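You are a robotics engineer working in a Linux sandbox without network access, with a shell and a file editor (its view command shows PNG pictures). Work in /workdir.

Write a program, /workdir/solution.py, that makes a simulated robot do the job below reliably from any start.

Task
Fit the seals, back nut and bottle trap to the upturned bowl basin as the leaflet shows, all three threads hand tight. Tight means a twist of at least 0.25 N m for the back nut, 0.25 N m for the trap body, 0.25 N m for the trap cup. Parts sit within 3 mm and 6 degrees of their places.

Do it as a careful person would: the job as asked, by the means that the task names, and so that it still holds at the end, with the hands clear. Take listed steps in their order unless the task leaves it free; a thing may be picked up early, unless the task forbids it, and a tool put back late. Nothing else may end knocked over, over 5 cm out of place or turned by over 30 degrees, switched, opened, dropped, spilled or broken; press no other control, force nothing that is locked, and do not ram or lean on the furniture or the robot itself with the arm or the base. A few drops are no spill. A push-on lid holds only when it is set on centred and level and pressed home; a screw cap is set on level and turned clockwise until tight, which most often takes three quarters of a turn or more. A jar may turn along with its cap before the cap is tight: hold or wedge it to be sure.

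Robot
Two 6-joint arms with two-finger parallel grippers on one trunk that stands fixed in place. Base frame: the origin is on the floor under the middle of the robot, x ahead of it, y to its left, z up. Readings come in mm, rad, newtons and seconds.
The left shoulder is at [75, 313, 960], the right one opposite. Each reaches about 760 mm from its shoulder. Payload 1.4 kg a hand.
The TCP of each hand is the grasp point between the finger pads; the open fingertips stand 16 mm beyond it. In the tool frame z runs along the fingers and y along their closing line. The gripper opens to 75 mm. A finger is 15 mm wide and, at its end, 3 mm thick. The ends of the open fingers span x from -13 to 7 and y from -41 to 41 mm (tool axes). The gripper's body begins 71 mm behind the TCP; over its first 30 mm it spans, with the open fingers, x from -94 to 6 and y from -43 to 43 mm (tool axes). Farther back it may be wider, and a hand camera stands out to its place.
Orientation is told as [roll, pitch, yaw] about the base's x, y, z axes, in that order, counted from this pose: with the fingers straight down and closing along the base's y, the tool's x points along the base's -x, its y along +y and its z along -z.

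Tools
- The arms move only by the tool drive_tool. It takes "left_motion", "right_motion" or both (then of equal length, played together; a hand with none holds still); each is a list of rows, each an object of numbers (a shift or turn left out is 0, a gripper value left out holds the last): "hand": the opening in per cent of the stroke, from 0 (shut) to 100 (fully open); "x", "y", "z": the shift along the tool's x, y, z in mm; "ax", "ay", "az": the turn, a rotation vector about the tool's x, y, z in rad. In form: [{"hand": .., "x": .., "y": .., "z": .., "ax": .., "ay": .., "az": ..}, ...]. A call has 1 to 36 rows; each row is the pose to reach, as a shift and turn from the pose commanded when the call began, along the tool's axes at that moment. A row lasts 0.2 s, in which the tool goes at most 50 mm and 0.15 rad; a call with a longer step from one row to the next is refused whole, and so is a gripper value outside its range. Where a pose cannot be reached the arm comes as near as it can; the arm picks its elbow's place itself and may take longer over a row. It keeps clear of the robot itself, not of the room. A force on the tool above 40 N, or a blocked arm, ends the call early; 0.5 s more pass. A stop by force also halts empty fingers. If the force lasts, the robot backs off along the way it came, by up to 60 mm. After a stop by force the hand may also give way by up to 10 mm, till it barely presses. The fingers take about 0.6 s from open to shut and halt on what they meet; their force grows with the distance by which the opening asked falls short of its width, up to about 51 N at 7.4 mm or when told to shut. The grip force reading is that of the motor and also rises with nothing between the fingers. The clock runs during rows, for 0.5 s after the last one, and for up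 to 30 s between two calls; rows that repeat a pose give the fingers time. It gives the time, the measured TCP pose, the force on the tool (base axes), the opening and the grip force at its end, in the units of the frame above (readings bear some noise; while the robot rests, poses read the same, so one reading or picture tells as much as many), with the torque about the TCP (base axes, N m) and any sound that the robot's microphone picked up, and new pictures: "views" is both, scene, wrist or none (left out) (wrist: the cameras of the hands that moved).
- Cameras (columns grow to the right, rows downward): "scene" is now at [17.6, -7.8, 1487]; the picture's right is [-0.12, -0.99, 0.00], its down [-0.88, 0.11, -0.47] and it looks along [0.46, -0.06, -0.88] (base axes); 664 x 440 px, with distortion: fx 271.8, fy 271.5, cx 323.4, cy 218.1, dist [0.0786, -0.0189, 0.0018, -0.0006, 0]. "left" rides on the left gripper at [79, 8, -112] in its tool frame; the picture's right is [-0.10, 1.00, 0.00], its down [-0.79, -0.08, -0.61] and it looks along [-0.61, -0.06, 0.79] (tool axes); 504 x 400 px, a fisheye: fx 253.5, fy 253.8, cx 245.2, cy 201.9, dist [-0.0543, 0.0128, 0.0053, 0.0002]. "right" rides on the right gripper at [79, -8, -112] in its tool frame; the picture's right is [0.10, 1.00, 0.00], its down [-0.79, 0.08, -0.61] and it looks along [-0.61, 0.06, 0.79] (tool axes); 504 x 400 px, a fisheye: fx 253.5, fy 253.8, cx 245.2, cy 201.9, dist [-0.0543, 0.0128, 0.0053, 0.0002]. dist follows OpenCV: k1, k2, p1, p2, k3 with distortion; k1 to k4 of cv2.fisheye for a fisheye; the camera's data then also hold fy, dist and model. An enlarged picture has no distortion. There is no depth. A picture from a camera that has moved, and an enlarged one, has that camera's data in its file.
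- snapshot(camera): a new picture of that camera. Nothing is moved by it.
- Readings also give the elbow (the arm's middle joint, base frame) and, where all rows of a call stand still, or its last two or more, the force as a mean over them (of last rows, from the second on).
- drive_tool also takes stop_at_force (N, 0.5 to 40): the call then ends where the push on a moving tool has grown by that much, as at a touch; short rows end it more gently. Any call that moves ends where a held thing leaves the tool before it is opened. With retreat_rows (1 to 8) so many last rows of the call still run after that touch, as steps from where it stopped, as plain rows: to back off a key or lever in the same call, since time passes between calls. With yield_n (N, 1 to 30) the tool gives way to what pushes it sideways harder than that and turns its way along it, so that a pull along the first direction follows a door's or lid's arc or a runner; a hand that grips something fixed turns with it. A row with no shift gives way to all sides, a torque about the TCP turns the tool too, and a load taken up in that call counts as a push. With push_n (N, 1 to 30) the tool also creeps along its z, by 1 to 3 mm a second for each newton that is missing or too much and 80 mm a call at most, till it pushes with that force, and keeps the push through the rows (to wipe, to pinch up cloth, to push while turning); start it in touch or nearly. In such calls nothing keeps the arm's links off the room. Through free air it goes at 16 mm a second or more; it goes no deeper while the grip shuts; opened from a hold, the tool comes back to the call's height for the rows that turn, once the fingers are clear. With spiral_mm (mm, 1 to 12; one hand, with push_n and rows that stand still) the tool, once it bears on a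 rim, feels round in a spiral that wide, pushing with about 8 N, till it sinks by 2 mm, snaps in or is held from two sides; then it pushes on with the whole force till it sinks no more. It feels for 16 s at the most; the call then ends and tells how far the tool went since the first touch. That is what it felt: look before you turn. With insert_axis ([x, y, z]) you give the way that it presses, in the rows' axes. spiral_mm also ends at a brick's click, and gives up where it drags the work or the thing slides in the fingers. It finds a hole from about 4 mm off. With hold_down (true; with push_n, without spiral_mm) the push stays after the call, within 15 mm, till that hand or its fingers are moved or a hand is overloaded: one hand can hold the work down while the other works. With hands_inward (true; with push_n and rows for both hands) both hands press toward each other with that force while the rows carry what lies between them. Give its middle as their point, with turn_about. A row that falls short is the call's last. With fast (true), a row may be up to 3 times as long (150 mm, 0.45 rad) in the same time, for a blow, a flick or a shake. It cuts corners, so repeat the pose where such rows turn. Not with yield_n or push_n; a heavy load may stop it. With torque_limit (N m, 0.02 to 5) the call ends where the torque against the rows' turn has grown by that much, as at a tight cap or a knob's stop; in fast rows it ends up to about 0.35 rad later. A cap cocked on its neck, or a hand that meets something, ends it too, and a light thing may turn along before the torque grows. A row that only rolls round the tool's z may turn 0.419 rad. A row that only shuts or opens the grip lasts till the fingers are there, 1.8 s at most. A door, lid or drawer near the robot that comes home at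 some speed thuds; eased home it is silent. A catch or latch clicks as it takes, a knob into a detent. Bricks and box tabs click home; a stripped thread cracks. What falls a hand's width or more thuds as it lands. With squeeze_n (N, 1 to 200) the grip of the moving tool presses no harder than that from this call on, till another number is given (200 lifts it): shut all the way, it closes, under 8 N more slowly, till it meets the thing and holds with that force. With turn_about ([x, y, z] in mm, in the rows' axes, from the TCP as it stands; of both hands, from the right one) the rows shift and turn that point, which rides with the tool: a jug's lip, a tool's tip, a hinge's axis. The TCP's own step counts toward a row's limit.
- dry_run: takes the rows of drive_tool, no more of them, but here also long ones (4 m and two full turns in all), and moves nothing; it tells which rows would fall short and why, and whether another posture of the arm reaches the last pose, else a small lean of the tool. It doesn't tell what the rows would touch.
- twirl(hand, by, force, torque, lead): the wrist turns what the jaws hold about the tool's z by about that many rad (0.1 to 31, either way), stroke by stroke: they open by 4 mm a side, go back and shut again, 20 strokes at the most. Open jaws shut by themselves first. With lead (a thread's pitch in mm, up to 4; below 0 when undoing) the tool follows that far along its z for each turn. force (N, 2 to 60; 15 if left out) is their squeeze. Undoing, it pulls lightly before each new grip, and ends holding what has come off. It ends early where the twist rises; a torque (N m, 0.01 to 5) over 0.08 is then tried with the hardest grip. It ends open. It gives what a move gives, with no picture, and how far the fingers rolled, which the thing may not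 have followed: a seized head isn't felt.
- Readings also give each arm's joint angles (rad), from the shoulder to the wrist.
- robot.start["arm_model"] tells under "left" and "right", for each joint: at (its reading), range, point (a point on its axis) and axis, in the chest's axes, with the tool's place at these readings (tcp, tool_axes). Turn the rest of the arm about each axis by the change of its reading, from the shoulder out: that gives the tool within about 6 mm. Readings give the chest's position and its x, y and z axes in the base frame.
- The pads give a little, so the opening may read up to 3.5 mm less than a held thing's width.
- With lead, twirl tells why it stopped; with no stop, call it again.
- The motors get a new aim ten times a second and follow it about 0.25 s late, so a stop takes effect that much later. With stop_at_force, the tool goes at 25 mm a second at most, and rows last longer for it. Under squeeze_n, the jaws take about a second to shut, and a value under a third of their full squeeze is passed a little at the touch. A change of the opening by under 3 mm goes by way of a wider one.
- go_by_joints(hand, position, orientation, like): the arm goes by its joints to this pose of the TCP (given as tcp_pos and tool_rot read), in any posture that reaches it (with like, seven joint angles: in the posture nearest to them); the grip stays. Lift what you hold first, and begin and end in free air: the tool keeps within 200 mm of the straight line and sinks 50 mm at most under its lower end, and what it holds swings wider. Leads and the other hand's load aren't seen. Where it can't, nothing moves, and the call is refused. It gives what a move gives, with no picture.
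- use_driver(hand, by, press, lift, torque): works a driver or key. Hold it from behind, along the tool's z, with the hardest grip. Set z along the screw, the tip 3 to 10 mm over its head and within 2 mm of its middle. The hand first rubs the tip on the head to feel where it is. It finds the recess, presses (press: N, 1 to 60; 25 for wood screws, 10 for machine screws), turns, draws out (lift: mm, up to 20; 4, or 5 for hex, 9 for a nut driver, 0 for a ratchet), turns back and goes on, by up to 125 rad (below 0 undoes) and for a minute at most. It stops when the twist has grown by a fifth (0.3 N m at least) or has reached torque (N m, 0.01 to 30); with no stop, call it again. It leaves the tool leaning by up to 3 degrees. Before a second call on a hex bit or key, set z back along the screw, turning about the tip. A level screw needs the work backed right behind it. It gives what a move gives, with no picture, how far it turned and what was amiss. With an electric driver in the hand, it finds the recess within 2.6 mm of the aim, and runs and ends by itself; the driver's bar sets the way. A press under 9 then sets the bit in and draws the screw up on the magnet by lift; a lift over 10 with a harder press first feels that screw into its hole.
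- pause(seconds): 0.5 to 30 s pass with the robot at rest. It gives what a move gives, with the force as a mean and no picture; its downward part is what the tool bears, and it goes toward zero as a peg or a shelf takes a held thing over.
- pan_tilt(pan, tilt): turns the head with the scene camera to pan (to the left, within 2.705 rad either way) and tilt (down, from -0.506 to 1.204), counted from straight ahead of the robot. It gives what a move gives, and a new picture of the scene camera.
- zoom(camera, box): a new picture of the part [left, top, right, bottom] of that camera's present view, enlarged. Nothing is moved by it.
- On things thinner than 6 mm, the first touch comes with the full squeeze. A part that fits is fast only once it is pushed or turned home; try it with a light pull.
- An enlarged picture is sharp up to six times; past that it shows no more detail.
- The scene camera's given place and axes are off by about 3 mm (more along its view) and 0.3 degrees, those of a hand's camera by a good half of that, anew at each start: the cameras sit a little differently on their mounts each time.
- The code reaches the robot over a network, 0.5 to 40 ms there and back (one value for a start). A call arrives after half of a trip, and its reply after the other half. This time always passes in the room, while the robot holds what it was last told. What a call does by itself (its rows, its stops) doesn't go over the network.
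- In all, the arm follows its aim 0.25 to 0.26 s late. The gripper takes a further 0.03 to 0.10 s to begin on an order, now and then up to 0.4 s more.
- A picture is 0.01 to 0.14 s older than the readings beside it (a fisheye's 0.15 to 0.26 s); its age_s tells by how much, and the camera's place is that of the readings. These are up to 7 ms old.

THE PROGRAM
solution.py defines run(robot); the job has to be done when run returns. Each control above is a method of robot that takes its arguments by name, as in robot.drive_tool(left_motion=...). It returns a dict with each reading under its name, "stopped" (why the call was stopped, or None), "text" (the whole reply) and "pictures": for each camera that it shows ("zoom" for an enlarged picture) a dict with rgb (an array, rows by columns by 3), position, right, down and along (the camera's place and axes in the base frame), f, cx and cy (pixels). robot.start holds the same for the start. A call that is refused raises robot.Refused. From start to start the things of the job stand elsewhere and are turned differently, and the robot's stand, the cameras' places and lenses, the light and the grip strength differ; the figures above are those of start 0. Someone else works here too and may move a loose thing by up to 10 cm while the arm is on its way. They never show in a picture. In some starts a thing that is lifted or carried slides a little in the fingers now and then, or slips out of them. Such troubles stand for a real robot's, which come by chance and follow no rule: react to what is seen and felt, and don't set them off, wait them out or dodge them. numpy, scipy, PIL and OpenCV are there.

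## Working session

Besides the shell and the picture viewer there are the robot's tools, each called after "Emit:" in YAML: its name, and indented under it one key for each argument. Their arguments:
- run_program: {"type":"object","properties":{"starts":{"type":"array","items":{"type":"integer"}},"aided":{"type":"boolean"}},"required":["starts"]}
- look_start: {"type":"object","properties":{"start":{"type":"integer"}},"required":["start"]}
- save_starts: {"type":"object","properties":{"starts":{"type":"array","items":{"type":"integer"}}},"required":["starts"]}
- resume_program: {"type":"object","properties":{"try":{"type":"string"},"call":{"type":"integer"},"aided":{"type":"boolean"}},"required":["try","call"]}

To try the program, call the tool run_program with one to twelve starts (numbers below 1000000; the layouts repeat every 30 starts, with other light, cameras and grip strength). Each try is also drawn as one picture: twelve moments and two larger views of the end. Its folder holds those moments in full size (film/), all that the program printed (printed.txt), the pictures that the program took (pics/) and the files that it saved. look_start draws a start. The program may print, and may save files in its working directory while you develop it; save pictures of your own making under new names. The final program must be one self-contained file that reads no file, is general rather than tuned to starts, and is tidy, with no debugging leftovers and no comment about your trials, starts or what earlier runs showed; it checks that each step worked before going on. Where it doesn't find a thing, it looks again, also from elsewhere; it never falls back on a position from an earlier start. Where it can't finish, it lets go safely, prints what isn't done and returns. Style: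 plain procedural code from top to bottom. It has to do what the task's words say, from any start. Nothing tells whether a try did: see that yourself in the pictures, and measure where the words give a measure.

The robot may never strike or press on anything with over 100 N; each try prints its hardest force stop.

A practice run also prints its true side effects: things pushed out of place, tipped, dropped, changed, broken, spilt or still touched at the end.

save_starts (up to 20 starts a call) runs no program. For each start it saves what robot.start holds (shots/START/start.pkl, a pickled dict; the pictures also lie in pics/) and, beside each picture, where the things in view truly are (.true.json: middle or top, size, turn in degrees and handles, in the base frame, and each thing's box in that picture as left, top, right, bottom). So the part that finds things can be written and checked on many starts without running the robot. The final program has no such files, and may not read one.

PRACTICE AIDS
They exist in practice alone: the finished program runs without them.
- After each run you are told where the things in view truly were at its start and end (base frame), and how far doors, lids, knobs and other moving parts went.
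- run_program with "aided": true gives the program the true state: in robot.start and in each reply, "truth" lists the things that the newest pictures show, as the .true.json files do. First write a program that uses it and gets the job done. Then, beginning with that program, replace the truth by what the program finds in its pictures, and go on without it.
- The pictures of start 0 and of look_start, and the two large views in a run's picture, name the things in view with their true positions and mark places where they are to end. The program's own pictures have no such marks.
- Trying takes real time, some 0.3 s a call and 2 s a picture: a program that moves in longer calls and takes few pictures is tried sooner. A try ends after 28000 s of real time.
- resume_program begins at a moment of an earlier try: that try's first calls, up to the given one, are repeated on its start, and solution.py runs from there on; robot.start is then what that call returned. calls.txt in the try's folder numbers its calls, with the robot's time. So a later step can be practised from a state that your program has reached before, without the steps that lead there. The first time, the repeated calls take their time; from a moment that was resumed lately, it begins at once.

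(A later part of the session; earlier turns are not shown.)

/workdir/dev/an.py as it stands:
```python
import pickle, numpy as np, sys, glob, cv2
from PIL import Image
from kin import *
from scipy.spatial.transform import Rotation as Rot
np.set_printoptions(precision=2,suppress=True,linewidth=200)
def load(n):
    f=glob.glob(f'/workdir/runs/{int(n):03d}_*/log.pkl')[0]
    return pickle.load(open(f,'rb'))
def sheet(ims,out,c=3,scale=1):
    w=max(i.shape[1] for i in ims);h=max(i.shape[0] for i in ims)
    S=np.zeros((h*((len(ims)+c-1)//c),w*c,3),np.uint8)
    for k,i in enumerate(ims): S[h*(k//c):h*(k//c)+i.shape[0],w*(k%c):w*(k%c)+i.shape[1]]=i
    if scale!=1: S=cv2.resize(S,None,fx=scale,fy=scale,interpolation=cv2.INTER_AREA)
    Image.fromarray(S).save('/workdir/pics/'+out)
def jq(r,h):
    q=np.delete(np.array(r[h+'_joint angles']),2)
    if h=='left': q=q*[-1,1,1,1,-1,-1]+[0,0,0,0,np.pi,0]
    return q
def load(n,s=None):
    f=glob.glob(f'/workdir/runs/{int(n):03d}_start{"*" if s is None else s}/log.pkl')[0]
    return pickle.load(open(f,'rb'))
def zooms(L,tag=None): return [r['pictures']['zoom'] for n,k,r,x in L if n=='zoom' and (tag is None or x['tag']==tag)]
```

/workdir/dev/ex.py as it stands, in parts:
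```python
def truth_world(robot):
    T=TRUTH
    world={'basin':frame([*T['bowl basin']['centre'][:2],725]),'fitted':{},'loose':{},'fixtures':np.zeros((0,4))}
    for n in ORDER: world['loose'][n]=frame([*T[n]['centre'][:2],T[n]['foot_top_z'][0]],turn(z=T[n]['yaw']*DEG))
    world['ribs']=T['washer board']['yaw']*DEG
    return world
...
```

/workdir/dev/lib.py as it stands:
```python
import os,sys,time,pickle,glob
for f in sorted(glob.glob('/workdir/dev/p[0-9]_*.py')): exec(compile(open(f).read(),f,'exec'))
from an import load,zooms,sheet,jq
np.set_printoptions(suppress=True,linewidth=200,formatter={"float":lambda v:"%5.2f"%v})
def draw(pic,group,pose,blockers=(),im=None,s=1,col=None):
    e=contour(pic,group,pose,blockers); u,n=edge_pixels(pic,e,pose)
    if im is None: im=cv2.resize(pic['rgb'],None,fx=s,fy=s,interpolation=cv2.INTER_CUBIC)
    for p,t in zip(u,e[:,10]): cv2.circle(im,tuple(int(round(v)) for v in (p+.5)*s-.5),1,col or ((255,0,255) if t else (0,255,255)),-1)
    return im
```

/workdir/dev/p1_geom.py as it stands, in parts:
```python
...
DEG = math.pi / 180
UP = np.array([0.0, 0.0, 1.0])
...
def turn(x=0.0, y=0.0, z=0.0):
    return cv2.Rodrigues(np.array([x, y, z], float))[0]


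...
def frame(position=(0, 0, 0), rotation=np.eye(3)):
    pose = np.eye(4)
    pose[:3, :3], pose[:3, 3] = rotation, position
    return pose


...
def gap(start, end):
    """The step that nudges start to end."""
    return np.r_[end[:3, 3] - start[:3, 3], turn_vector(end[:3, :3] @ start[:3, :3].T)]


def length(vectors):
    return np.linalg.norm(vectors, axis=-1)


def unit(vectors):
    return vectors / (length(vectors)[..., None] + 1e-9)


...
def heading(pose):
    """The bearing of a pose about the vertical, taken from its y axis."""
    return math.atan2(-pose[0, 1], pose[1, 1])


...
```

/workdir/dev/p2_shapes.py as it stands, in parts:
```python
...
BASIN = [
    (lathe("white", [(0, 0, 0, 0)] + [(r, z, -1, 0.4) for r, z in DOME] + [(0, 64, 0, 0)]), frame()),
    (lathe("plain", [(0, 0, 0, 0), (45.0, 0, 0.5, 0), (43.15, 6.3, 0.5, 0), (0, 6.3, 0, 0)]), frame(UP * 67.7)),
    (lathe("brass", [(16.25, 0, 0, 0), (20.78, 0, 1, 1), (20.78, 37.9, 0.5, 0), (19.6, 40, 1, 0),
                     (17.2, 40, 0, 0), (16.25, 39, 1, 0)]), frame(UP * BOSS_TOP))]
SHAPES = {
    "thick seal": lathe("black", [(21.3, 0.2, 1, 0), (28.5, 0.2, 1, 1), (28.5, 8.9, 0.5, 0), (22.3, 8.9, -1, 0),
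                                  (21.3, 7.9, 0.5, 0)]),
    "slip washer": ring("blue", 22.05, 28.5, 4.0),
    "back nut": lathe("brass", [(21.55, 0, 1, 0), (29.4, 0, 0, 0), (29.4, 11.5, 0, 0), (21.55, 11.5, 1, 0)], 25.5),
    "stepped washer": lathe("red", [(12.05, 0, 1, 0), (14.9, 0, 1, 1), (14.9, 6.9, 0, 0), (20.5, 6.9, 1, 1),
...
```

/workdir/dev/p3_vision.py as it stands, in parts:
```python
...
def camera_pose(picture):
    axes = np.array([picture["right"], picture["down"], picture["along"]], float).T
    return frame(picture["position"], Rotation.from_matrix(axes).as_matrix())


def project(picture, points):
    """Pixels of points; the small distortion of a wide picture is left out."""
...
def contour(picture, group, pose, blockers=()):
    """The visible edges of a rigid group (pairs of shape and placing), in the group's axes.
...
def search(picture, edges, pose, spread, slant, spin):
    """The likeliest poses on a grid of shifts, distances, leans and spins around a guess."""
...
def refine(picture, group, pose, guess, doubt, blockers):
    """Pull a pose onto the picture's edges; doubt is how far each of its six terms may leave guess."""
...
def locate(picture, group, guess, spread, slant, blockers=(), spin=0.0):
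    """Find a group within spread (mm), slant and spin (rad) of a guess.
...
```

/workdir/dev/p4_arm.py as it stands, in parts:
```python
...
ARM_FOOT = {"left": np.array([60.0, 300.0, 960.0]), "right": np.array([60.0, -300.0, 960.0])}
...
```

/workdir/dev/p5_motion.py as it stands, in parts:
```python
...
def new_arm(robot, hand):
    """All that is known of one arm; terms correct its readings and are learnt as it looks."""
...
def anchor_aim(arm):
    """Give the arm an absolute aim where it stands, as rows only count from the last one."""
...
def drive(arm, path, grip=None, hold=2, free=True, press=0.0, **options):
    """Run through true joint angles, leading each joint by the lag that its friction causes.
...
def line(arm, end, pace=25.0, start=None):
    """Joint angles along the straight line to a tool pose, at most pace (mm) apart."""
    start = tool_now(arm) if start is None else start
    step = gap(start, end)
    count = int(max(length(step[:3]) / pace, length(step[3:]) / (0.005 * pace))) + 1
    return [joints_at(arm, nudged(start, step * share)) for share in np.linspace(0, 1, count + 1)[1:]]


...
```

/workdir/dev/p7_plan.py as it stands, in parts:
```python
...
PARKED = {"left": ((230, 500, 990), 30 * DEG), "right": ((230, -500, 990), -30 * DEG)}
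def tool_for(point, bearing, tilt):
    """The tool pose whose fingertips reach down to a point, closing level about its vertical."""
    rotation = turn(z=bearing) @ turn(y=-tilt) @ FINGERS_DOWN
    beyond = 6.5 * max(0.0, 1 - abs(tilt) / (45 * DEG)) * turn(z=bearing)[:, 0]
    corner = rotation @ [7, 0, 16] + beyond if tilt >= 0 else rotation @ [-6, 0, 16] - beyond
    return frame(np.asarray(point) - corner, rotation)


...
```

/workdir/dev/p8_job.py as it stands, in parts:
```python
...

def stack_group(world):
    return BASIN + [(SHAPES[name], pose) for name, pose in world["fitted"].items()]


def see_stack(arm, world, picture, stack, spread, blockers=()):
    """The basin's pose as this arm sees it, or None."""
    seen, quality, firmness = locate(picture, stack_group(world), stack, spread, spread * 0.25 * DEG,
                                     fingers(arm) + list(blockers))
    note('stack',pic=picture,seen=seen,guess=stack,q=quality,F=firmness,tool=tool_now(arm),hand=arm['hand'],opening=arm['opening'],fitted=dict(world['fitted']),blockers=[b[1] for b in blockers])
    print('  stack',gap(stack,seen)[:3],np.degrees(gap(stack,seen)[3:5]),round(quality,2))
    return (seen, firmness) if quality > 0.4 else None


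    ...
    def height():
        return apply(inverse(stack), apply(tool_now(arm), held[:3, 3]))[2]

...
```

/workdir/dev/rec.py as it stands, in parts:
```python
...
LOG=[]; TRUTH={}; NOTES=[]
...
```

View /workdir/pics/a.png

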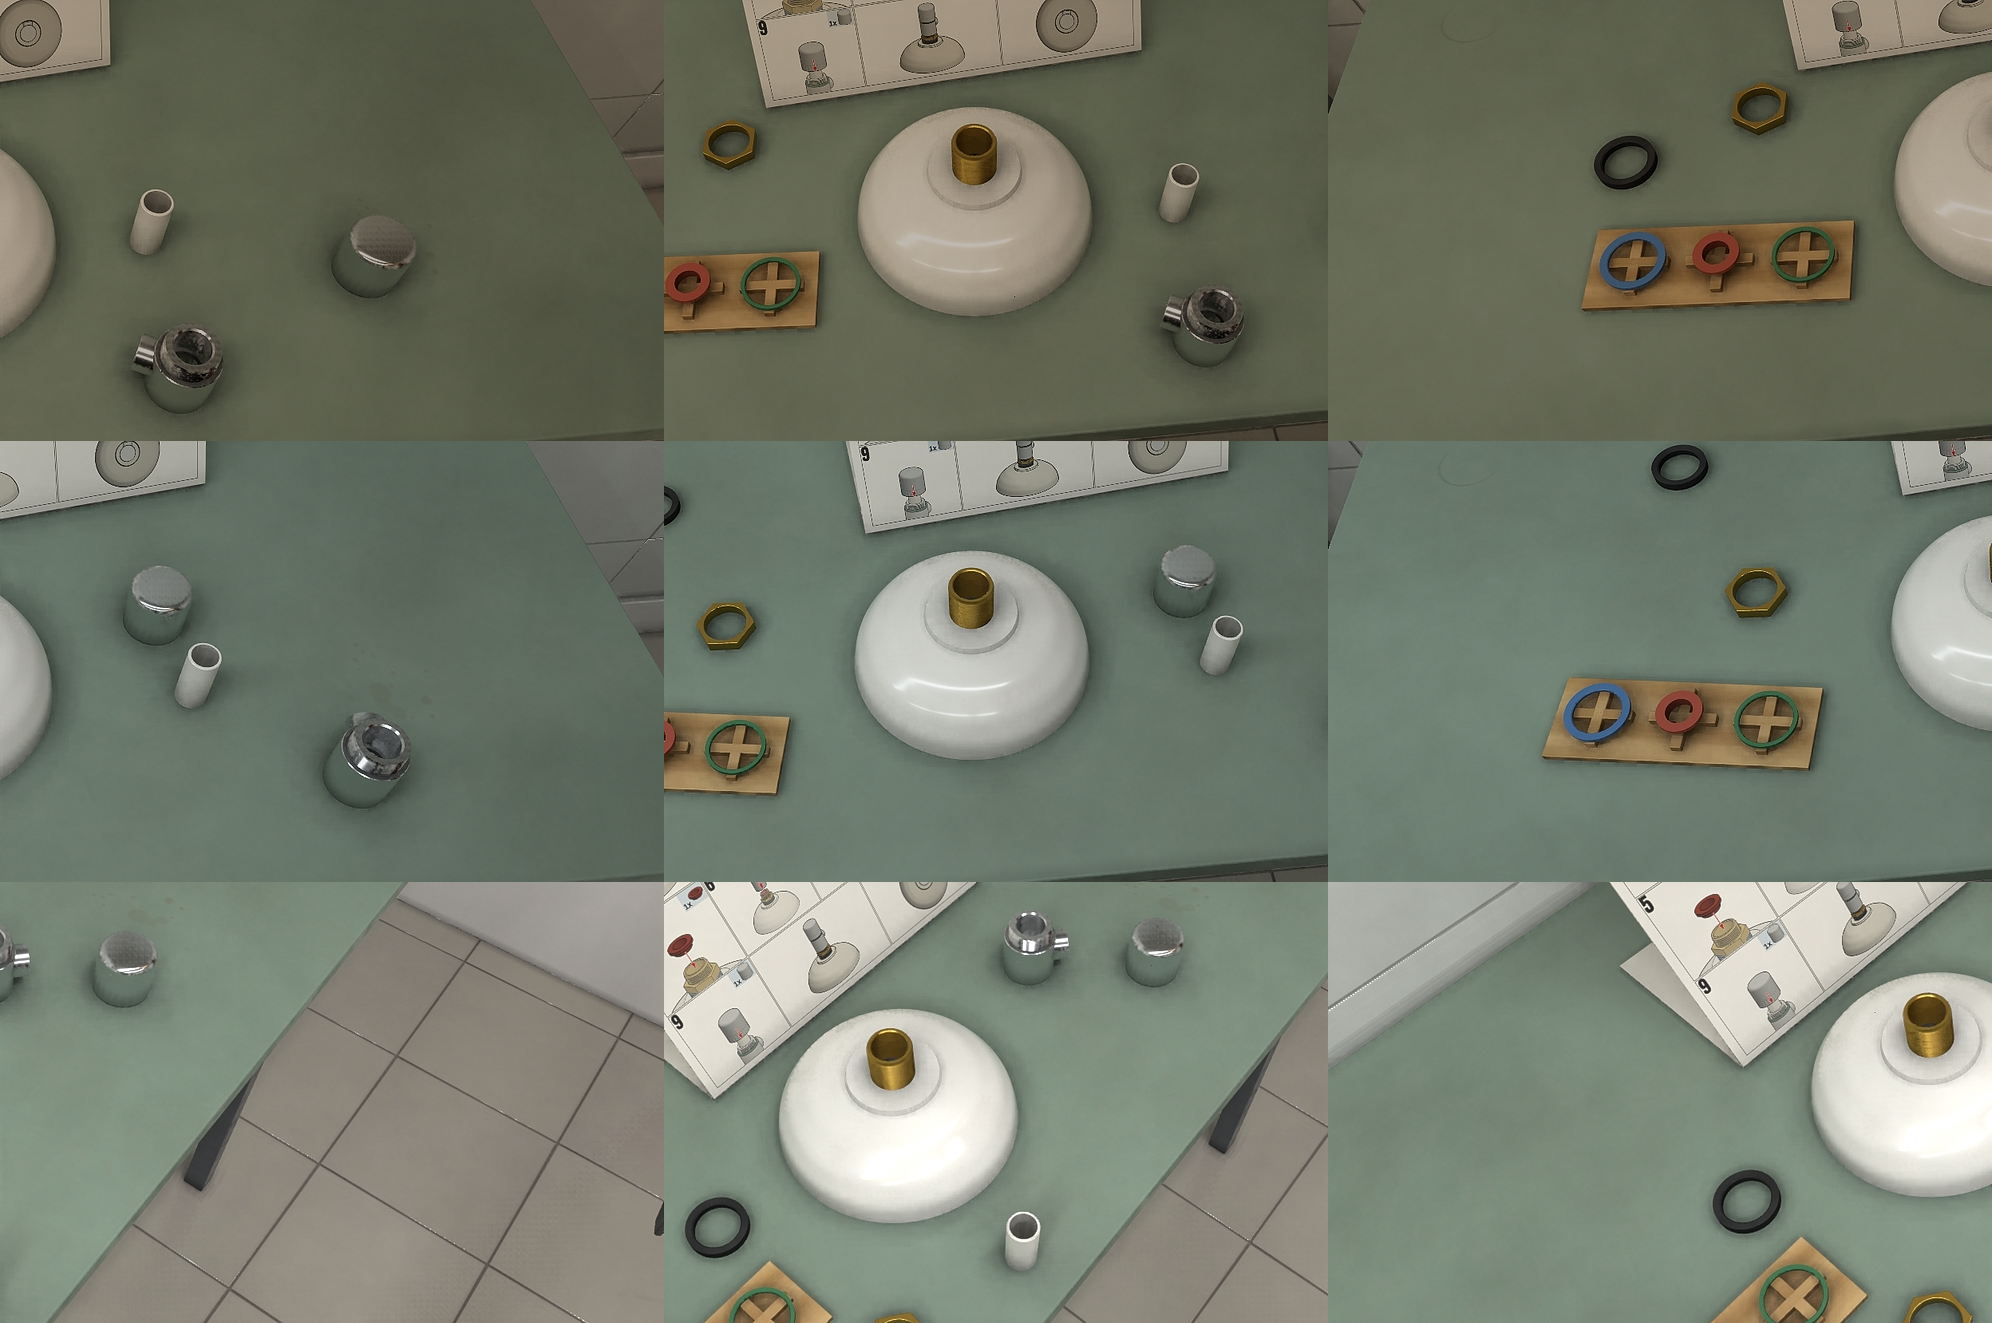

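```bash
cd /workdir/dev && grep -v "turn " ../runs/016_start18/printed.txt | grep -v "fitted trap cup" | grep -v "fitted back nut" | grep -v "fitted trap body" | cut -c1-110 | sed -e 's/  */ /g' | head -210 | paste -d'|' - - | cut -c1-200
```

```text
# thick seal (np.float64(1.020317867285293), 'right') [30. 60. 30.]| fingers [-0.47 -0.97 -0.74] 0.9510460088840019
 stack [ 5.35 12.65 14.17] [ 2.42 -2.58] 0.9| stack [-3.47 1.86 -0.62] [0.23 0.29] 0.88
 stack [ 1. 1.1 -0.54] [ 0.32 -0.31] 0.87| part thick seal [-1.4 3.54 1.54] [ 0.56 -0.01 0. ] 0.78
 part thick seal [-0.27 -0.63 -0.34] [-0.04 -0.03 0. ] 0.8| grip 55.5 31.7 [-0.14 -0.98 -1.06]
 held [-0.76 0.18 -0.68] [ 0.06 -0.48 -0.03] 0.81 55.5| stack [-0.36 -0.82 -1.8 ] [-0.05 0.12] 0.85
 held [-0.04 0.14 0.09] [-0.5 0. 0.28] 0.77 55.5| miss [ -2.53 7.12 -15.59] [ 0.23 -0.59 1.06] 24
 stack [-0.62 0.82 0.67] [0.04 0.16] 0.86| held [ 0.04 0.06 -0.03] [-0.14 0.08 0.08] 0.72 55.5
 miss [-0.54 0.52 -0.02] [-0.6 -0.13 -0.08] 32| stack [ 0.18 -0.51 -0.38] [-0.01 0.02] 0.87
 held [-0.02 0. 0.07] [ 0.04 -0.02 -0.02] 0.73 55.5| miss [ 0.06 -0.33 0.68] [-0.67 -0.18 -0.16] 42
 truth ('thick seal', [536.0, 1.0, 846.0], 160.0, 0, [841.0, 851.0])| sink 0.0 111.8 99.8
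 sink 0.0 99.8 88.7| sink 0.0 88.7 75.3
 truth ('thick seal', [536.0, 0.0, 806.0], 160.0, 1, [801.0, 811.0])| fitted thick seal [-0.05 0.22 75.06] 160 0.67 0.78
 truth ('thick seal', [536.0, 0.0, 804.0], 160.0, 0, [799.0, 808.0])|# slip washer (np.float64(1.2928653215775923), 'left') [ 30. 61. -30.]
 fingers [1.69 2.06 2.33] 0.9808941278811056| stack [ 2.27 10.8 -5.85] [2.53 1.34] 0.66
 stack [ 0.02 -2.83 2.07] [-0.02 0.27] 0.58| stack [1.6 0.74 2.09] [-0.02 0.2 ] 0.67
 part slip washer [-1.4 2.06 -2.04] [0.42 0.38 0. ] 0.86| part slip washer [-0.15 0.89 0.21] [ 0.11 0.07 -0. ] 0.93
 grip 55.1 31.0 [-0.65 0.69 -0.49]| held [ 0.46 -0.09 -0.53] [ 0.08 0.19 -0.04] 0.93 55.1
 stack [-0.08 -0.31 0.83] [-0.09 0.21] 0.54| held [-0.08 0.01 0.19] [ 0.01 -0.16 -0. ] 0.9 55.1
 miss [ 0.12 1.61 -21.94] [0.12 0.69 0.33] 74| stack [-1.58 0.04 -1.63] [0.23 0.42] 0.58
 held [ 0.1 -0.01 -0.27] [ 0.01 0.12 -0.01] 0.9 55.1| miss [-0.7 -0.18 -2.16] [-0.29 0.64 -0.34] 80
 stack [ 0.33 1.1 -0.24] [-0.01 0.06] 0.55| held [ 0.01 0.02 -0.01] [-0.01 0.01 0. ] 0.9 55.1
 miss [ 0.09 1.13 -1.51] [ 0.08 0.27 -0.03] 91| stack [ 0.14 -0.76 0.93] [-0.07 -0.04] 0.55
 held [ 0.02 -0.01 -0.04] [ 0.03 0.02 -0.02] 0.89 55.1| miss [-0.29 -0.46 -0.26] [-0.24 0.25 -0.35] 98
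 truth ('slip washer', [536.0, 0.0, 845.0], -174.0, 0, [843.0, 848.0])| sink 0.0 111.9 102.5
 sink 0.0 102.5 92.2| sink 0.0 92.2 93.3
 sink 1.0 93.3 85.9| truth ('slip washer', [535.0, 1.0, 813.0], -175.0, 1, [811.0, 816.0])
 fitted slip washer [ 0.16 0.04 82.86] -175 0.54 0.78| truth ('slip washer', [535.0, 0.0, 810.0], -175.0, 0, [808.0, 812.0])
# back nut (np.float64(1.3), 'left') [ 30. 383. -30.]| part back nut [ 0.8 -1.58 -3.32] [-0.13 0.56 -0.74] 0.9
 part back nut [-0.07 -0.38 0.21] [ 0.03 0.07 -0.02] 0.87| grip 50.3 31.4 [ 0.51 -0.11 0.1 ]
 held [-0.63 0. 0.14] [-0.22 -0.04 0.13] 0.89 50.3| stack [-1.32 0.92 1.82] [-0.26 0.38] 0.55
 held [ 0.15 -0.04 -0.09] [ 0.01 -0.06 0.07] 0.88 50.3| miss [ 6.85 4.24 -9.31] [-0.94 -0.91 0.79] 122
 stack [-0.55 -0.33 -0.76] [0.18 0.04] 0.56| held [ 0.06 -0.02 -0.2 ] [-0.07 0.21 0.07] 0.88 50.3
 miss [-0.22 -0.92 -0.07] [-0.55 -0.02 -0.06] 127| stack [ 0.76 0.99 -0.54] [0.01 0.02] 0.57
 held [-0.01 0.01 -0.02] [ 0.08 0.04 -0.02] 0.87 50.3| miss [ 1.44 -0.65 1.24] [-0.28 -0.56 0.17] 138
 stack [-0.54 -0.28 -0.01] [-0.02 0.05] 0.56| held [ 0.01 0.01 -0.01] [-0.07 -0.01 -0.05] 0.87 50.3
 miss [ 0.28 -0.59 0.96] [-0.22 -0.33 0.01] 149| truth ('back nut', [535.0, 1.0, 848.0], 1.0, 0, [842.0, 855.0])
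 sink 0.0 110.9 96.9| sink 0.0 96.9 93.8
 sink 0.0 93.8 93.2| sink 1.0 93.2 93.8
 sink 2.0 93.8 93.0| sink 3.0 93.0 93.4
 truth ('back nut', [535.0, 0.0, 825.0], 0.0, 0, [819.0, 831.0])| truth ('back nut', [535.0, 0.0, 825.0], 0.0, 0, [819.0, 831.0])
 strokes right [45. 60.]| truth ('back nut', [535.0, 0.0, 818.0], -10.0, 0, [812.0, 824.0])
# stepped washer (np.float64(1.3), 'left') [ 30. -49. -30.]| part stepped washer [ 0.76 -1.21 -2.34] [ 0.35 -0.02 0. ] 0.87
 part stepped washer [ 1.09 -0.73 0.88] [ 0.08 -0.14 0. ] 0.82| grip 39.1 32.1 [ 0.49 0.2 -0.28]
 held [-0.07 -0.14 -0.03] [ 0.9 -0.26 -0.53] 0.77 39.1| stack [-0.76 -0.23 0.15] [-0.11 0.12] 0.58
 held [-0.31 -0.03 0.59] [ 0.03 -0.11 -0.02] 0.74 39.1| miss [ 1.95 5.66 -22.95] [0.13 0.36 0.68] 345
 stack [-0.18 0.31 -0. ] [0.06 0.15] 0.55| held [ 0.01 -0.03 -0. ] [ 0.04 0.02 -0.03] 0.76 39.1
 miss [-0.02 0.49 -1.03] [0.18 0.38 0.1 ] 349| truth ('stepped washer', [534.0, 0.0, 850.0], -65.0, 1, [845.0, 856.0])
 sink 0.0 112.9 109.4| sink 0.0 109.4 110.3
 sink 1.0 110.3 108.3| sink 0.0 108.3 108.3
 sink 1.0 108.3 108.1| sink 2.0 108.1 107.9
 truth ('stepped washer', [534.0, 0.0, 840.0], -65.0, 0, [835.0, 846.0])| fitted stepped washer [ -0.05 -0.02 107.92] -62 0.53 0.93
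 truth ('stepped washer', [534.0, 0.0, 837.0], -65.0, 0, [832.0, 843.0])|# trap body (np.float64(1.2511307809441587), 'right') [34. 10. 30.]
 part trap body [-0.33 -4.33 0.05] [-0.29 0.21 -0. ] 0.76| part trap body [-2.96 -1.49 -1.08] [-0.11 0.54 -0. ] 0.81
 grip 45.0 32.1 [-0.04 -0.19 0.44]| held [-0.34 -0.28 0.37] [ 0.04 -0.37 -0.03] 0.86 45.0
 stack [0.96 0.11 1.21] [0.01 0.03] 0.69| held [0.08 0.01 0.08] [-0.08 0.06 0.05] 0.84 45.0
 miss [10.87 6.55 2.3 ] [ 1.63 -2.81 0.12] 376| stack [ 0.58 -0.25 0.01] [ 0.08 -0.02] 0.66
 held [-0.1 -0.05 0.06] [ 0.05 -0.1 -0.04] 0.85 45.0| miss [ 0.06 -0.27 0.18] [ 0.18 0.08 -0.11] 385
 truth ('trap body', [528.0, 1.0, 880.0], 85.0, 0, [847.0, 913.0])| sink 0.0 110.3 110.0
 sink 1.0 110.0 110.3| sink 2.0 110.3 109.1
 sink 3.0 109.1 109.1| truth ('trap body', [529.0, 0.0, 871.0], 84.0, 0, [838.0, 904.0])
 truth ('trap body', [529.0, 0.0, 871.0], 84.0, 0, [838.0, 904.0])| strokes right [50. 60.]
 truth ('trap body', [529.0, 1.0, 864.0], 76.0, 0, [831.0, 897.0])|# dip tube (np.float64(1.164840923369384), 'right') [38. 10. 30.]
 part dip tube [-3.06 -1.18 -1.65] [ 0.15 -0.6 -0. ] 0.8| part dip tube [-1.72 1. 0.44] [-0.26 0.68 -0. ] 0.76
 grip 27.6 32.3 [-0.49 -0.64 0.1 ]| held [-1.93 0.18 0.06] [-0.33 0.79 0.27] 0.77 27.6
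 stack [0.53 2.55 0.37] [0.32 0.12] 0.7| held [0.13 0.06 0.09] [-0.05 0.27 0.05] 0.76 27.6
 miss [ 4.11 -0.46 -11.7 ] [ 0.79 -1.06 -0.69] 623| stack [ 0.76 -2.14 0.21] [-0.06 -0.06] 0.67
 held [ 0. 0.06 -0.01] [-0.05 0.06 0.04] 0.76 27.6| miss [ 0.53 -2.2 0.35] [ 0.05 -0.13 -0.08] 632
 stack [-0.15 -1.04 -0.32] [-0.09 0.07] 0.68| held [-0.05 -0.02 0.01] [ 0.06 -0.08 -0.05] 0.79 27.6
 miss [-2.51 -0.63 -1.16] [0.24 0.61 0.46] 643| stack [-0.02 0.1 -0.19] [-0.04 0.01] 0.67
 held [ 0.04 0.06 -0.01] [-0.09 0.1 0.07] 0.77 27.6| miss [ 0.29 0.13 -0.11] [ 0.29 -0.08 0.3 ] 647
 truth ('dip tube', [533.0, -1.0, 932.0], -155.0, 1, [901.0, 964.0])| sink 0.0 168.6 158.1
 sink 0.0 158.1 145.3| sink 0.0 145.3 134.1
 sink 0.0 134.1 132.6| sink 1.0 132.6 133.3
 sink 2.0 133.3 132.8| sink 3.0 132.8 133.0
 truth ('dip tube', [535.0, 0.0, 892.0], -155.0, 1, [861.0, 923.0])| fitted dip tube [ 0.09 -0.1 136.3 ] -158 0.62 0.61
 truth ('dip tube', [536.0, 0.0, 892.0], -155.0, 0, [861.0, 923.0])|# cup seal (np.float64(1.2022615618883175), 'left') [ 38. -29. -30.]
 part cup seal [0.19 1.04 2.15] [-0.16 -0.96 0. ] 0.82| part cup seal [-0.16 -0.46 0.16] [-0.16 0.01 -0. ] 0.77
 grip 53.3 32.7 [0.66 0.14 0.64]| held [-1.4 0.2 -1.61] [-2.34 -0.13 1.85] 0.76 53.3
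 stack [-1.13 -0.7 0.34] [-0.08 0.17] 0.61| held [ 0.1 -0.03 -0.05] [ 0.01 0.21 -0.02] 0.78 53.3
 miss [ 1.42 1.32 -11.82] [-0.39 -0.87 0.3 ] 673| stack [0.41 0.23 0.46] [ 0. -0.01] 0.66
 held [ 0.09 0.02 -0.19] [-0.02 0.08 0.01] 0.75 53.3| miss [-1.35 1.3 -1.21] [-0.05 0.13 0.04] 685
 stack [-0.54 1.68 -0.67] [0.1 0.15] 0.67| held [ 0.05 0.01 -0.07] [ 0. 0.01 -0. ] 0.76 53.3
 miss [ 0.61 1.79 -0.93] [ 0.23 -0.42 0.27] 696| stack [ 0.43 -0.01 0.76] [ 0.01 -0.07] 0.65
 held [ 0.01 -0. -0.04] [ 0.01 -0. -0.01] 0.76 53.3| miss [ 0.04 0.15 -0.56] [-0.14 -0.3 -0.08] 699
 truth ('cup seal', [537.0, -2.0, 929.0], -85.0, 0, [927.0, 931.0])| sink 0.0 195.1 183.8
 sink 0.0 183.8 173.9| sink 0.0 173.9 172.1
 sink 1.0 172.1 171.7| sink 2.0 171.7 172.1
 sink 3.0 172.1 170.9| truth ('cup seal', [538.0, -2.0, 899.0], -85.0, 1, [896.0, 901.0])
 fitted cup seal [ -0. -0.03 167.63] -84 0.41 0.16| truth ('cup seal', [538.0, -2.0, 893.0], -88.0, 24, [876.0, 911.0])
# trap cup (np.float64(1.1533923428324764), 'right') [42. 0. 30.]| part trap cup [ 1.12 -1.34 -4.3 ] [ 0.4 0.24 -0. ] 0.5
 part trap cup [-5.23 -1.56 2.45] [-1.09 0.05 0. ] 0.72| grip 56.3 32.1 [-0.38 -1.1 0.4 ]
 held [-1.89 0.51 -0.4 ] [-0.34 -1.42 0.29] 0.84 56.3| stack [1. 0.59 0.59] [0.09 0.15] 0.53
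 held [ 0.66 -0.34 -0.89] [-0.08 0.93 0.07] 0.86 56.3| miss [ 9.64 -1.94 -8.27] [ 1.44 -2.38 -0.64] 725
 stack [ 0.46 -0.19 -0.8 ] [-0.01 -0.05] 0.53| held [ 0.19 -0.06 -0.23] [ 0.05 0.26 -0.05] 0.89 56.3
 miss [ 0.61 -0.02 -1.3 ] [ 0.13 -0.08 0.12] 735| stack [ 0.41 -0.41 0.07] [-0.01 -0.02] 0.53
 held [-0. 0.08 0.03] [-0.02 -0.07 0.02] 0.91 56.3| miss [ 0.09 -0.49 0.64] [-0.14 0.04 0.11] 745
 truth ('trap cup', [535.0, 0.0, 953.0], -87.0, 0, [926.0, 980.0])| sink 0.0 189.5 174.1
 sink 0.0 174.1 174.9| sink 1.0 174.9 173.1
 sink 2.0 173.1 172.2| sink 3.0 172.2 172.6
 truth ('trap cup', [534.0, 0.0, 926.0], -87.0, 1, [899.0, 953.0])| truth ('trap cup', [547.0, 0.0, 921.0], -93.0, 23, [885.0, 956.0])
 strokes right [50. 60.]| truth ('trap cup', [535.0, 0.0, 917.0], 13.0, 0, [891.0, 944.0])
```

```bash
cd /workdir/dev && cat > p6_survey.py <<'E'
# ---------------------------------------------------------------- surveying the table

ORDER = ["thick seal", "slip washer", "back nut", "stepped washer", "trap body", "dip tube", "cup seal", "trap cup"]
WASHERS = ["slip washer", "stepped washer", "cup seal"]
BOARD_TOP, RIB_TOP = 9.0, 15.0
ROUGH_TABLE_HEIGHT = 730.0


def on_level(picture, pixels, height):
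    """Where the rays through pixels meet the level plane at a height."""
    camera = camera_pose(picture)
    slopes = (np.asarray(pixels, float) - [picture["cx"], picture["cy"]]) / picture["f"]
    rays = slopes @ camera[:3, :2].T + camera[:3, 2]
    return camera[:3, 3] + rays * (height - camera[2, 3]) / np.minimum(rays[..., 2:], -0.05)


def disc(radius):
    return cv2.getStructuringElement(cv2.MORPH_ELLIPSE, (2 * int(radius) + 1,) * 2)


def head_view(robot, pan):
    """An undistorted picture from the head, with masks of the bare table and of what stands on it."""
    picture = robot.pan_tilt(pan=pan, tilt=1.0)["pictures"]["scene"]
    lens = np.array([[picture["f"], 0, picture["cx"]], [0, picture["fy"], picture["cy"]], [0, 0, 1]])
    rgb = cv2.GaussianBlur(cv2.undistort(picture["rgb"], lens, np.array(picture["dist"], float)), (0, 0), 0.7)
    colour = np.log(rgb + 15.0)
    green = colour[..., 1] - colour[..., 0]
    table = np.uint8(green > np.percentile(green, [45, 92]) @ [0.55, 0.45])
    _, labels, sizes, _ = cv2.connectedComponentsWithStats(cv2.morphologyEx(table, cv2.MORPH_OPEN, disc(2)))
    outline = cv2.convexHull(cv2.findNonZero(np.uint8(labels == 1 + sizes[1:, 4].argmax())))
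    top = cv2.fillConvexPoly(np.zeros_like(table), outline, 1)
    bare = top & table & (abs(colour - np.log(cv2.medianBlur(rgb, 35) + 15.0)).max(2) < 0.25)
    return {**picture, "rgb": rgb, "bare": bare, "covered": cv2.erode(top, disc(2)) & (1 - bare)}


def bare_share(view, middle, radius):
    """How much of a level circle on the table is seen to be bare."""
    angles = np.linspace(0, 2 * math.pi, 24, endpoint=False)
    pixels = project(view, middle + radius * np.c_[np.cos(angles), np.sin(angles), 0 * angles])
    columns, rows = np.clip(np.round(pixels), 0, np.array(view["bare"].shape[::-1]) - 1).astype(int).T
    return view["bare"][rows, columns].mean()


def peaks(field, least, apart):
    """Pixels of the highest places in a field, some way apart."""
    field, found = field.copy(), []
    while field.max() > least and len(found) < 30:
        found.append(cv2.minMaxLoc(field)[3])
        cv2.circle(field, found[-1], int(apart), 0, -1)
    return found


def head_picture(robot, view, middle, radius):
    half = view["f"] * radius / length(middle - view["position"])
    centre = np.clip(project(view, middle), half, np.array(view["bare"].shape[::-1]) - half)
    return robot.zoom(camera="scene", box=np.r_[centre - half, centre + half].tolist())["pictures"]["zoom"]


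def stack_group(world):
    return BASIN + [(SHAPES[name], pose) for name, pose in world["fitted"].items()]


def find_basin(robot, world, view):
    """The basin is a wide round thing with bare table about it; its size tells the table's height."""
    per_mm = view["f"] / (view["position"][2] - ROUGH_TABLE_HEIGHT)
    depth = cv2.distanceTransform(cv2.morphologyEx(view["covered"], cv2.MORPH_CLOSE, disc(1)), cv2.DIST_L2, 5)
    guesses = [on_level(view, pixel, ROUGH_TABLE_HEIGHT + 25) - UP * 25 for pixel in peaks(depth, 50 * per_mm, 90 * per_mm)]
    for guess in sorted(guesses, key=lambda place: -bare_share(view, place, 155))[:4]:
        picture = head_picture(robot, view, guess + UP * 40, 160)
        seen, quality, _ = locate(picture, stack_group(world), frame(guess), 70, 0.3 * DEG)
        note('basin',pic=picture,seen=seen,q=quality)
        if quality > 0.45:
            return frame(seen[:3, 3])
    return None


def fit_standing(picture, name, middle, level):
    """The likeliest place of a part that stands at a level near the line of sight through middle."""
    shape = SHAPES[name]
    group, half, spin = [(shape, frame())], UP * shape["height"] / 2, 30 * DEG if shape["flats"] else 0.0

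    def standing(point):
        return on_level(picture, project(picture, point), level + half[2]) - half

    guess = frame(standing(middle))
    edges = contour(picture, group, guess)
    if len(edges) < 25:
        return 0.0, guess
    trial = search(picture, edges, guess, 32, 0.0, spin)[0]
    trial[:3, 3] = standing(trial[:3, 3] + half)
    seen, quality, _ = refine(picture, group, trial, trial, np.array([9, 9, 1, 0.005, 0.005, spin + 0.001]), ())
    return quality, frame(standing(seen[:3, 3] + half), turn(z=heading(seen)))


def find_parts(robot, world, view, small):
    """Try the shape of each part that is still loose on each small thing, and share the things out."""
    table, names = world["basin"][2, 3], [name for name in ORDER if name not in world["fitted"]]
    per_mm = view["f"] / (view["position"][2] - table)
    fits, picture = {name: [] for name in names}, None
    spots = peaks(cv2.GaussianBlur(np.float32(small), (0, 0), 14 * per_mm), 0.12, 36 * per_mm)
    for spot in sorted(spots):
        middle = on_level(view, spot, table + 15)
        if length(middle - ARM_FOOT["left" if middle[1] > 0 else "right"]) > 900:
            continue
        if picture is None or (abs(project(picture, middle) / picture["rgb"].shape[1::-1] - 0.5) > [0.35, 0.25]).any():
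            picture = head_picture(robot, view, middle - 70 * np.array(view["right"]) * -1, 125)
        for name in names:
            on_ribs = name in WASHERS and bare_share(view, on_level(view, spot, table), 36) < 0.6
            fits[name].append(fit_standing(picture, name, middle, table + RIB_TOP * on_ribs))
            note('spot',name=name,pic=picture,seen=fits[name][-1][1],q=fits[name][-1][0])
    shares = []
    for order in (names, names[::-1]):
        taken = {}
        for name in order:
            free = [fit for fit in fits[name] if fit[0] > 0.5
                    and all(length(gap(fit[1], other[1])[:2]) > 36 for other in taken.values())]
            if free:
                taken[name] = max(free, key=lambda fit: fit[0])
        shares.append(taken)
    best = max(shares, key=lambda taken: sum(fit[0] for fit in taken.values()))
    note('parts',best=best)
    return {name: fit[1] for name, fit in best.items()}


def map_fixtures(world, view, large):
    """Cover the robot's own plate, the foot of the leaflet and the washers' board with upright cylinders."""
    table = world["basin"][2, 3]
    rows = [(100.0, y, 55.0, 900.0) for y in np.arange(-360, 361, 60)]
    for column in np.flatnonzero(large.any(0))[::8]:
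        foot = on_level(view, (column, np.flatnonzero(large[:, column])[-1]), table)
        if length(foot - world["basin"][:3, 3]) > 150:
            rows.append((*(foot + 30 * unit((foot - view["position"]) * [1, 1, 0]))[:2], 30.0, table + 270))
    world["fixtures"] = np.array(rows)
    row = np.array([world["loose"][name][:2, 3] for name in WASHERS
                    if name in world["loose"] and world["loose"][name][2, 3] > table + BOARD_TOP])
    if len(row) == len(WASHERS):
        along = np.linalg.svd(row - row.mean(0))[2]
        world["ribs"] = math.atan2(along[0, 1], along[0, 0])
        world["board"] = np.array([(*(row.mean(0) + [u, v] @ along), 20.0, table + BOARD_TOP)
                                   for u in np.linspace(-102, 102, 9) for v in (-25, 25)])


def survey(robot, world, wanted):
    """Find the basin and the loose parts with the head, turning it until the wanted ones are seen."""
    for pan in (-0.1, 0.25, -0.45):
        view = head_view(robot, pan)
        basin = find_basin(robot, world, view)
        if basin is None:
            continue
        per_mm = view["f"] / (view["position"][2] - basin[2, 3])
        closed = cv2.morphologyEx(view["covered"], cv2.MORPH_CLOSE, disc(1))
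        large = cv2.morphologyEx(closed, cv2.MORPH_OPEN, disc(50 * per_mm))
        world["basin"], world["view"] = basin, view
        world["loose"] = find_parts(robot, world, view, view["covered"] & (1 - cv2.dilate(large, disc(2))))
        map_fixtures(world, view, large)
        note('view',view=view,large=large)
        if all(name in world["loose"] for name in wanted):
            return
    raise RuntimeError("the basin or a part is nowhere to be seen")

E
sed -i '/^ORDER = /d' p7_plan.py
python3 - <<'E'
s=open('/workdir/dev/p8_job.py').read()
a=s.index('def stack_group'); b=s.index('def see_stack')
open('/workdir/dev/p8_job.py','w').write(s[:a]+s[b:])
E
cat > e8.py <<'E'
def main(robot):
    arms={h:new_arm(robot,h) for h in ('left','right')}
    for h,a in arms.items():
        anchor_aim(a)
        p,b=PARKED[h]; drive(a,line(a,tool_for(p,b,0),45))
    world={'fitted':{},'loose':{},'ribs':0.0,'board':np.zeros((0,4))}
    t=time.process_time()
    try: survey(robot,world,ORDER)
    except RuntimeError as e: print(e)
    W=truth_world(robot); note('world',world=world,truth=W,T=dict(TRUTH))
    print('basin',gap(W['basin'],world['basin'])[:3],round(time.process_time()-t),len(LOG))
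    print([ (round(length(gap(W['loose'][n],world['loose'][n])[:3]-gap(W['basin'],world['basin'])[:3]))) if n in world['loose'] else None for n in ORDER])
E
cat > q2.py <<'E'
from lib import *
NOTES=[]
def note(kind,**k): NOTES.append(dict(k,kind=kind))
class Fake:
    def __init__(s,L):
        s.w=[r for n,k,r,x in L if n=='pan_tilt'][0]; s.z=[r['pictures']['zoom'] for n,k,r,x in L if n=='zoom' and k['camera']=='scene' and x['tag']!='all']
    def pan_tilt(s,**k): return s.w
    def zoom(s,camera,box):
        p=on_level(s.w['pictures']['scene'],(np.array(box[:2])+box[2:])/2,740)
        return {'pictures':{'zoom':min(s.z,key=lambda z:length(project(z,p)-[332,220]))}}
ims=[]
for s in (0,3,7,17,18,20,23,29):
    L=load(7,s); R=Fake(L); NOTES.clear()
    world={'fitted':{},'loose':{},'ribs':0.0,'board':np.zeros((0,4))}; t=time.time()
    try: survey(R,world,[])
    except RuntimeError as e: print(e)
    T={}
    for n,k,r,x in L[:9]:
        for t_ in r.get('truth',[]): T[t_['name']]=t_
    print(s,round(time.time()-t),world['basin'][:3,3]-[*T['bowl basin']['centre'][:2],725],[round(n['q'],2) for n in NOTES if n['kind']=='basin'],len([n for n in NOTES if n['kind']=='spot'])//8,round(np.degrees(world['ribs'])),T['washer board']['yaw'])
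    best=[n for n in NOTES if n['kind']=='parts'][0]['best']
    print('   ',[(round(length(best[n][1][:2,3]-T[n]['centre'][:2])),round(float(best[n][0]),2),round(max([m['q'] for m in NOTES if m['kind']=='spot' and m['name']==n and length(gap(m['seen'],best[n][1])[:2])>30]+[0]),2).item()) if n in best else None for n in ORDER])
    v=[n for n in NOTES if n['kind']=='view'][0]; im=v['view']['rgb'].copy(); im[v['view']['covered']>0]=(255,0,255); im[v['large']>0]=(0,0,255)
    for f in np.vstack([world['fixtures'],world['board']]): cv2.circle(im,tuple(project(v['view'],[f[0],f[1],min(f[3],900) if f[3]<950 else 725]).astype(int)),2,(255,255,0),-1)
    ims.append(im)
sheet(ims,'a.png',3,1)
E
rm -f ../pics/a.png; python3 q2.py
```

```text
Traceback (most recent call last):
  File "/workdir/dev/q2.py", line 15, in <module>
    try: survey(R,world,[])
         ~~~~~~^^^^^^^^^^^^
  File "/workdir/dev/p6_survey.py", line 147, in survey
    basin = find_basin(robot, world, view)
  File "/workdir/dev/p6_survey.py", line 71, in find_basin
    note('basin',pic=picture,seen=seen,q=quality)
    ^^^^
NameError: name 'note' is not defined. Did you mean: 'None'?
```

View /workdir/pics/a.png

```text
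The path /workdir/pics/a.png does not exist. Please provide a valid path.
```

```bash
cd /workdir/dev && sed -i 's/^import os,sys,time,pickle,glob/import os,sys,time,pickle,glob\nNOTES=[]; LOG=[]\ndef note(kind,**k): NOTES.append(dict(k,kind=kind))/' lib.py && sed -i '/^NOTES=\[\]$/d;/^def note/d' q2.py && python3 q2.py
```

```text
0 76 [ 1.61 -1.44 -4.97] [np.float64(0.86)] 28 -93 -93.0
    [(3, 0.94, 0.47), (2, 0.78, 0.43), (3, 0.89, 0.29), (3, 0.74, 0.51), (7, 0.73, 0.44), (2, 0.79, 0.5), (2, 0.91, 0.39), (1, 0.58, 0.54)]
3 71 [-7.07 -0.90  2.62] [np.float64(0.83)] 28 -90 -90.0
    [(7, 0.95, 0.48), (7, 0.73, 0.46), (6, 0.93, 0.27), (7, 0.72, 0.49), (9, 0.78, 0.46), (7, 0.78, 0.54), (7, 0.87, 0.43), (7, 0.58, 0.56)]
7 73 [ 0.64  0.79 -4.42] [np.float64(0.83)] 28 -86 -86.0
    [(3, 0.94, 0.44), (2, 0.8, 0.43), (2, 0.95, 0.25), (2, 0.74, 0.51), (8, 0.79, 0.42), (1, 0.83, 0.49), (2, 0.91, 0.38), (2, 0.59, 0.53)]
17 71 [-0.40  1.68 -6.64] [np.float64(0.86)] 28 -98 -98.0
    [(2, 0.95, 0.54), (3, 0.73, 0.41), (3, 0.94, 0.29), (3, 0.77, 0.5), (9, 0.8, 0.44), (2, 0.8, 0.47), (2, 0.92, 0.4), (2, 0.53, 0.77)]
18 73 [-0.12 -1.54 -6.73] [np.float64(0.83)] 28 -83 -84.0
    [(1, 0.96, 0.46), (2, 0.73, 0.57), (2, 0.94, 0.3), (2, 0.68, 0.5), (9, 0.7, 0.43), (2, 0.8, 0.52), (2, 0.9, 0.47), (3, 0.54, 0.57)]
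20 70 [ 0.74 -3.11  3.45] [np.float64(0.83)] 28 -82 -81.0
    [(3, 0.92, 0.5), (3, 0.74, 0.55), (4, 0.92, 0.25), (3, 0.73, 0.46), (9, 0.76, 0.46), (3, 0.77, 0.51), (3, 0.87, 0.42), (3, 0.53, 0.61)]
23 65 [ 5.00  1.57 -9.55] [np.float64(0.86)] 28 -93 -93.0
    [(5, 0.95, 0.5), (4, 0.77, 0.58), (5, 0.91, 0.28), (4, 0.79, 0.5), (1, 0.8, 0.43), (6, 0.82, 0.43), (5, 0.88, 0.36), (6, 0.67, 0.62)]
29 31 [-1.58  1.03 -5.47] [np.float64(0.86)] 29 0 -46.0
    [(2, 0.94, 0.46), (147, 0.51, 0.23), None, None, (7, 0.75, 0.52), (2, 0.84, 0.44), None, (2, 0.62, 0.64)]
```

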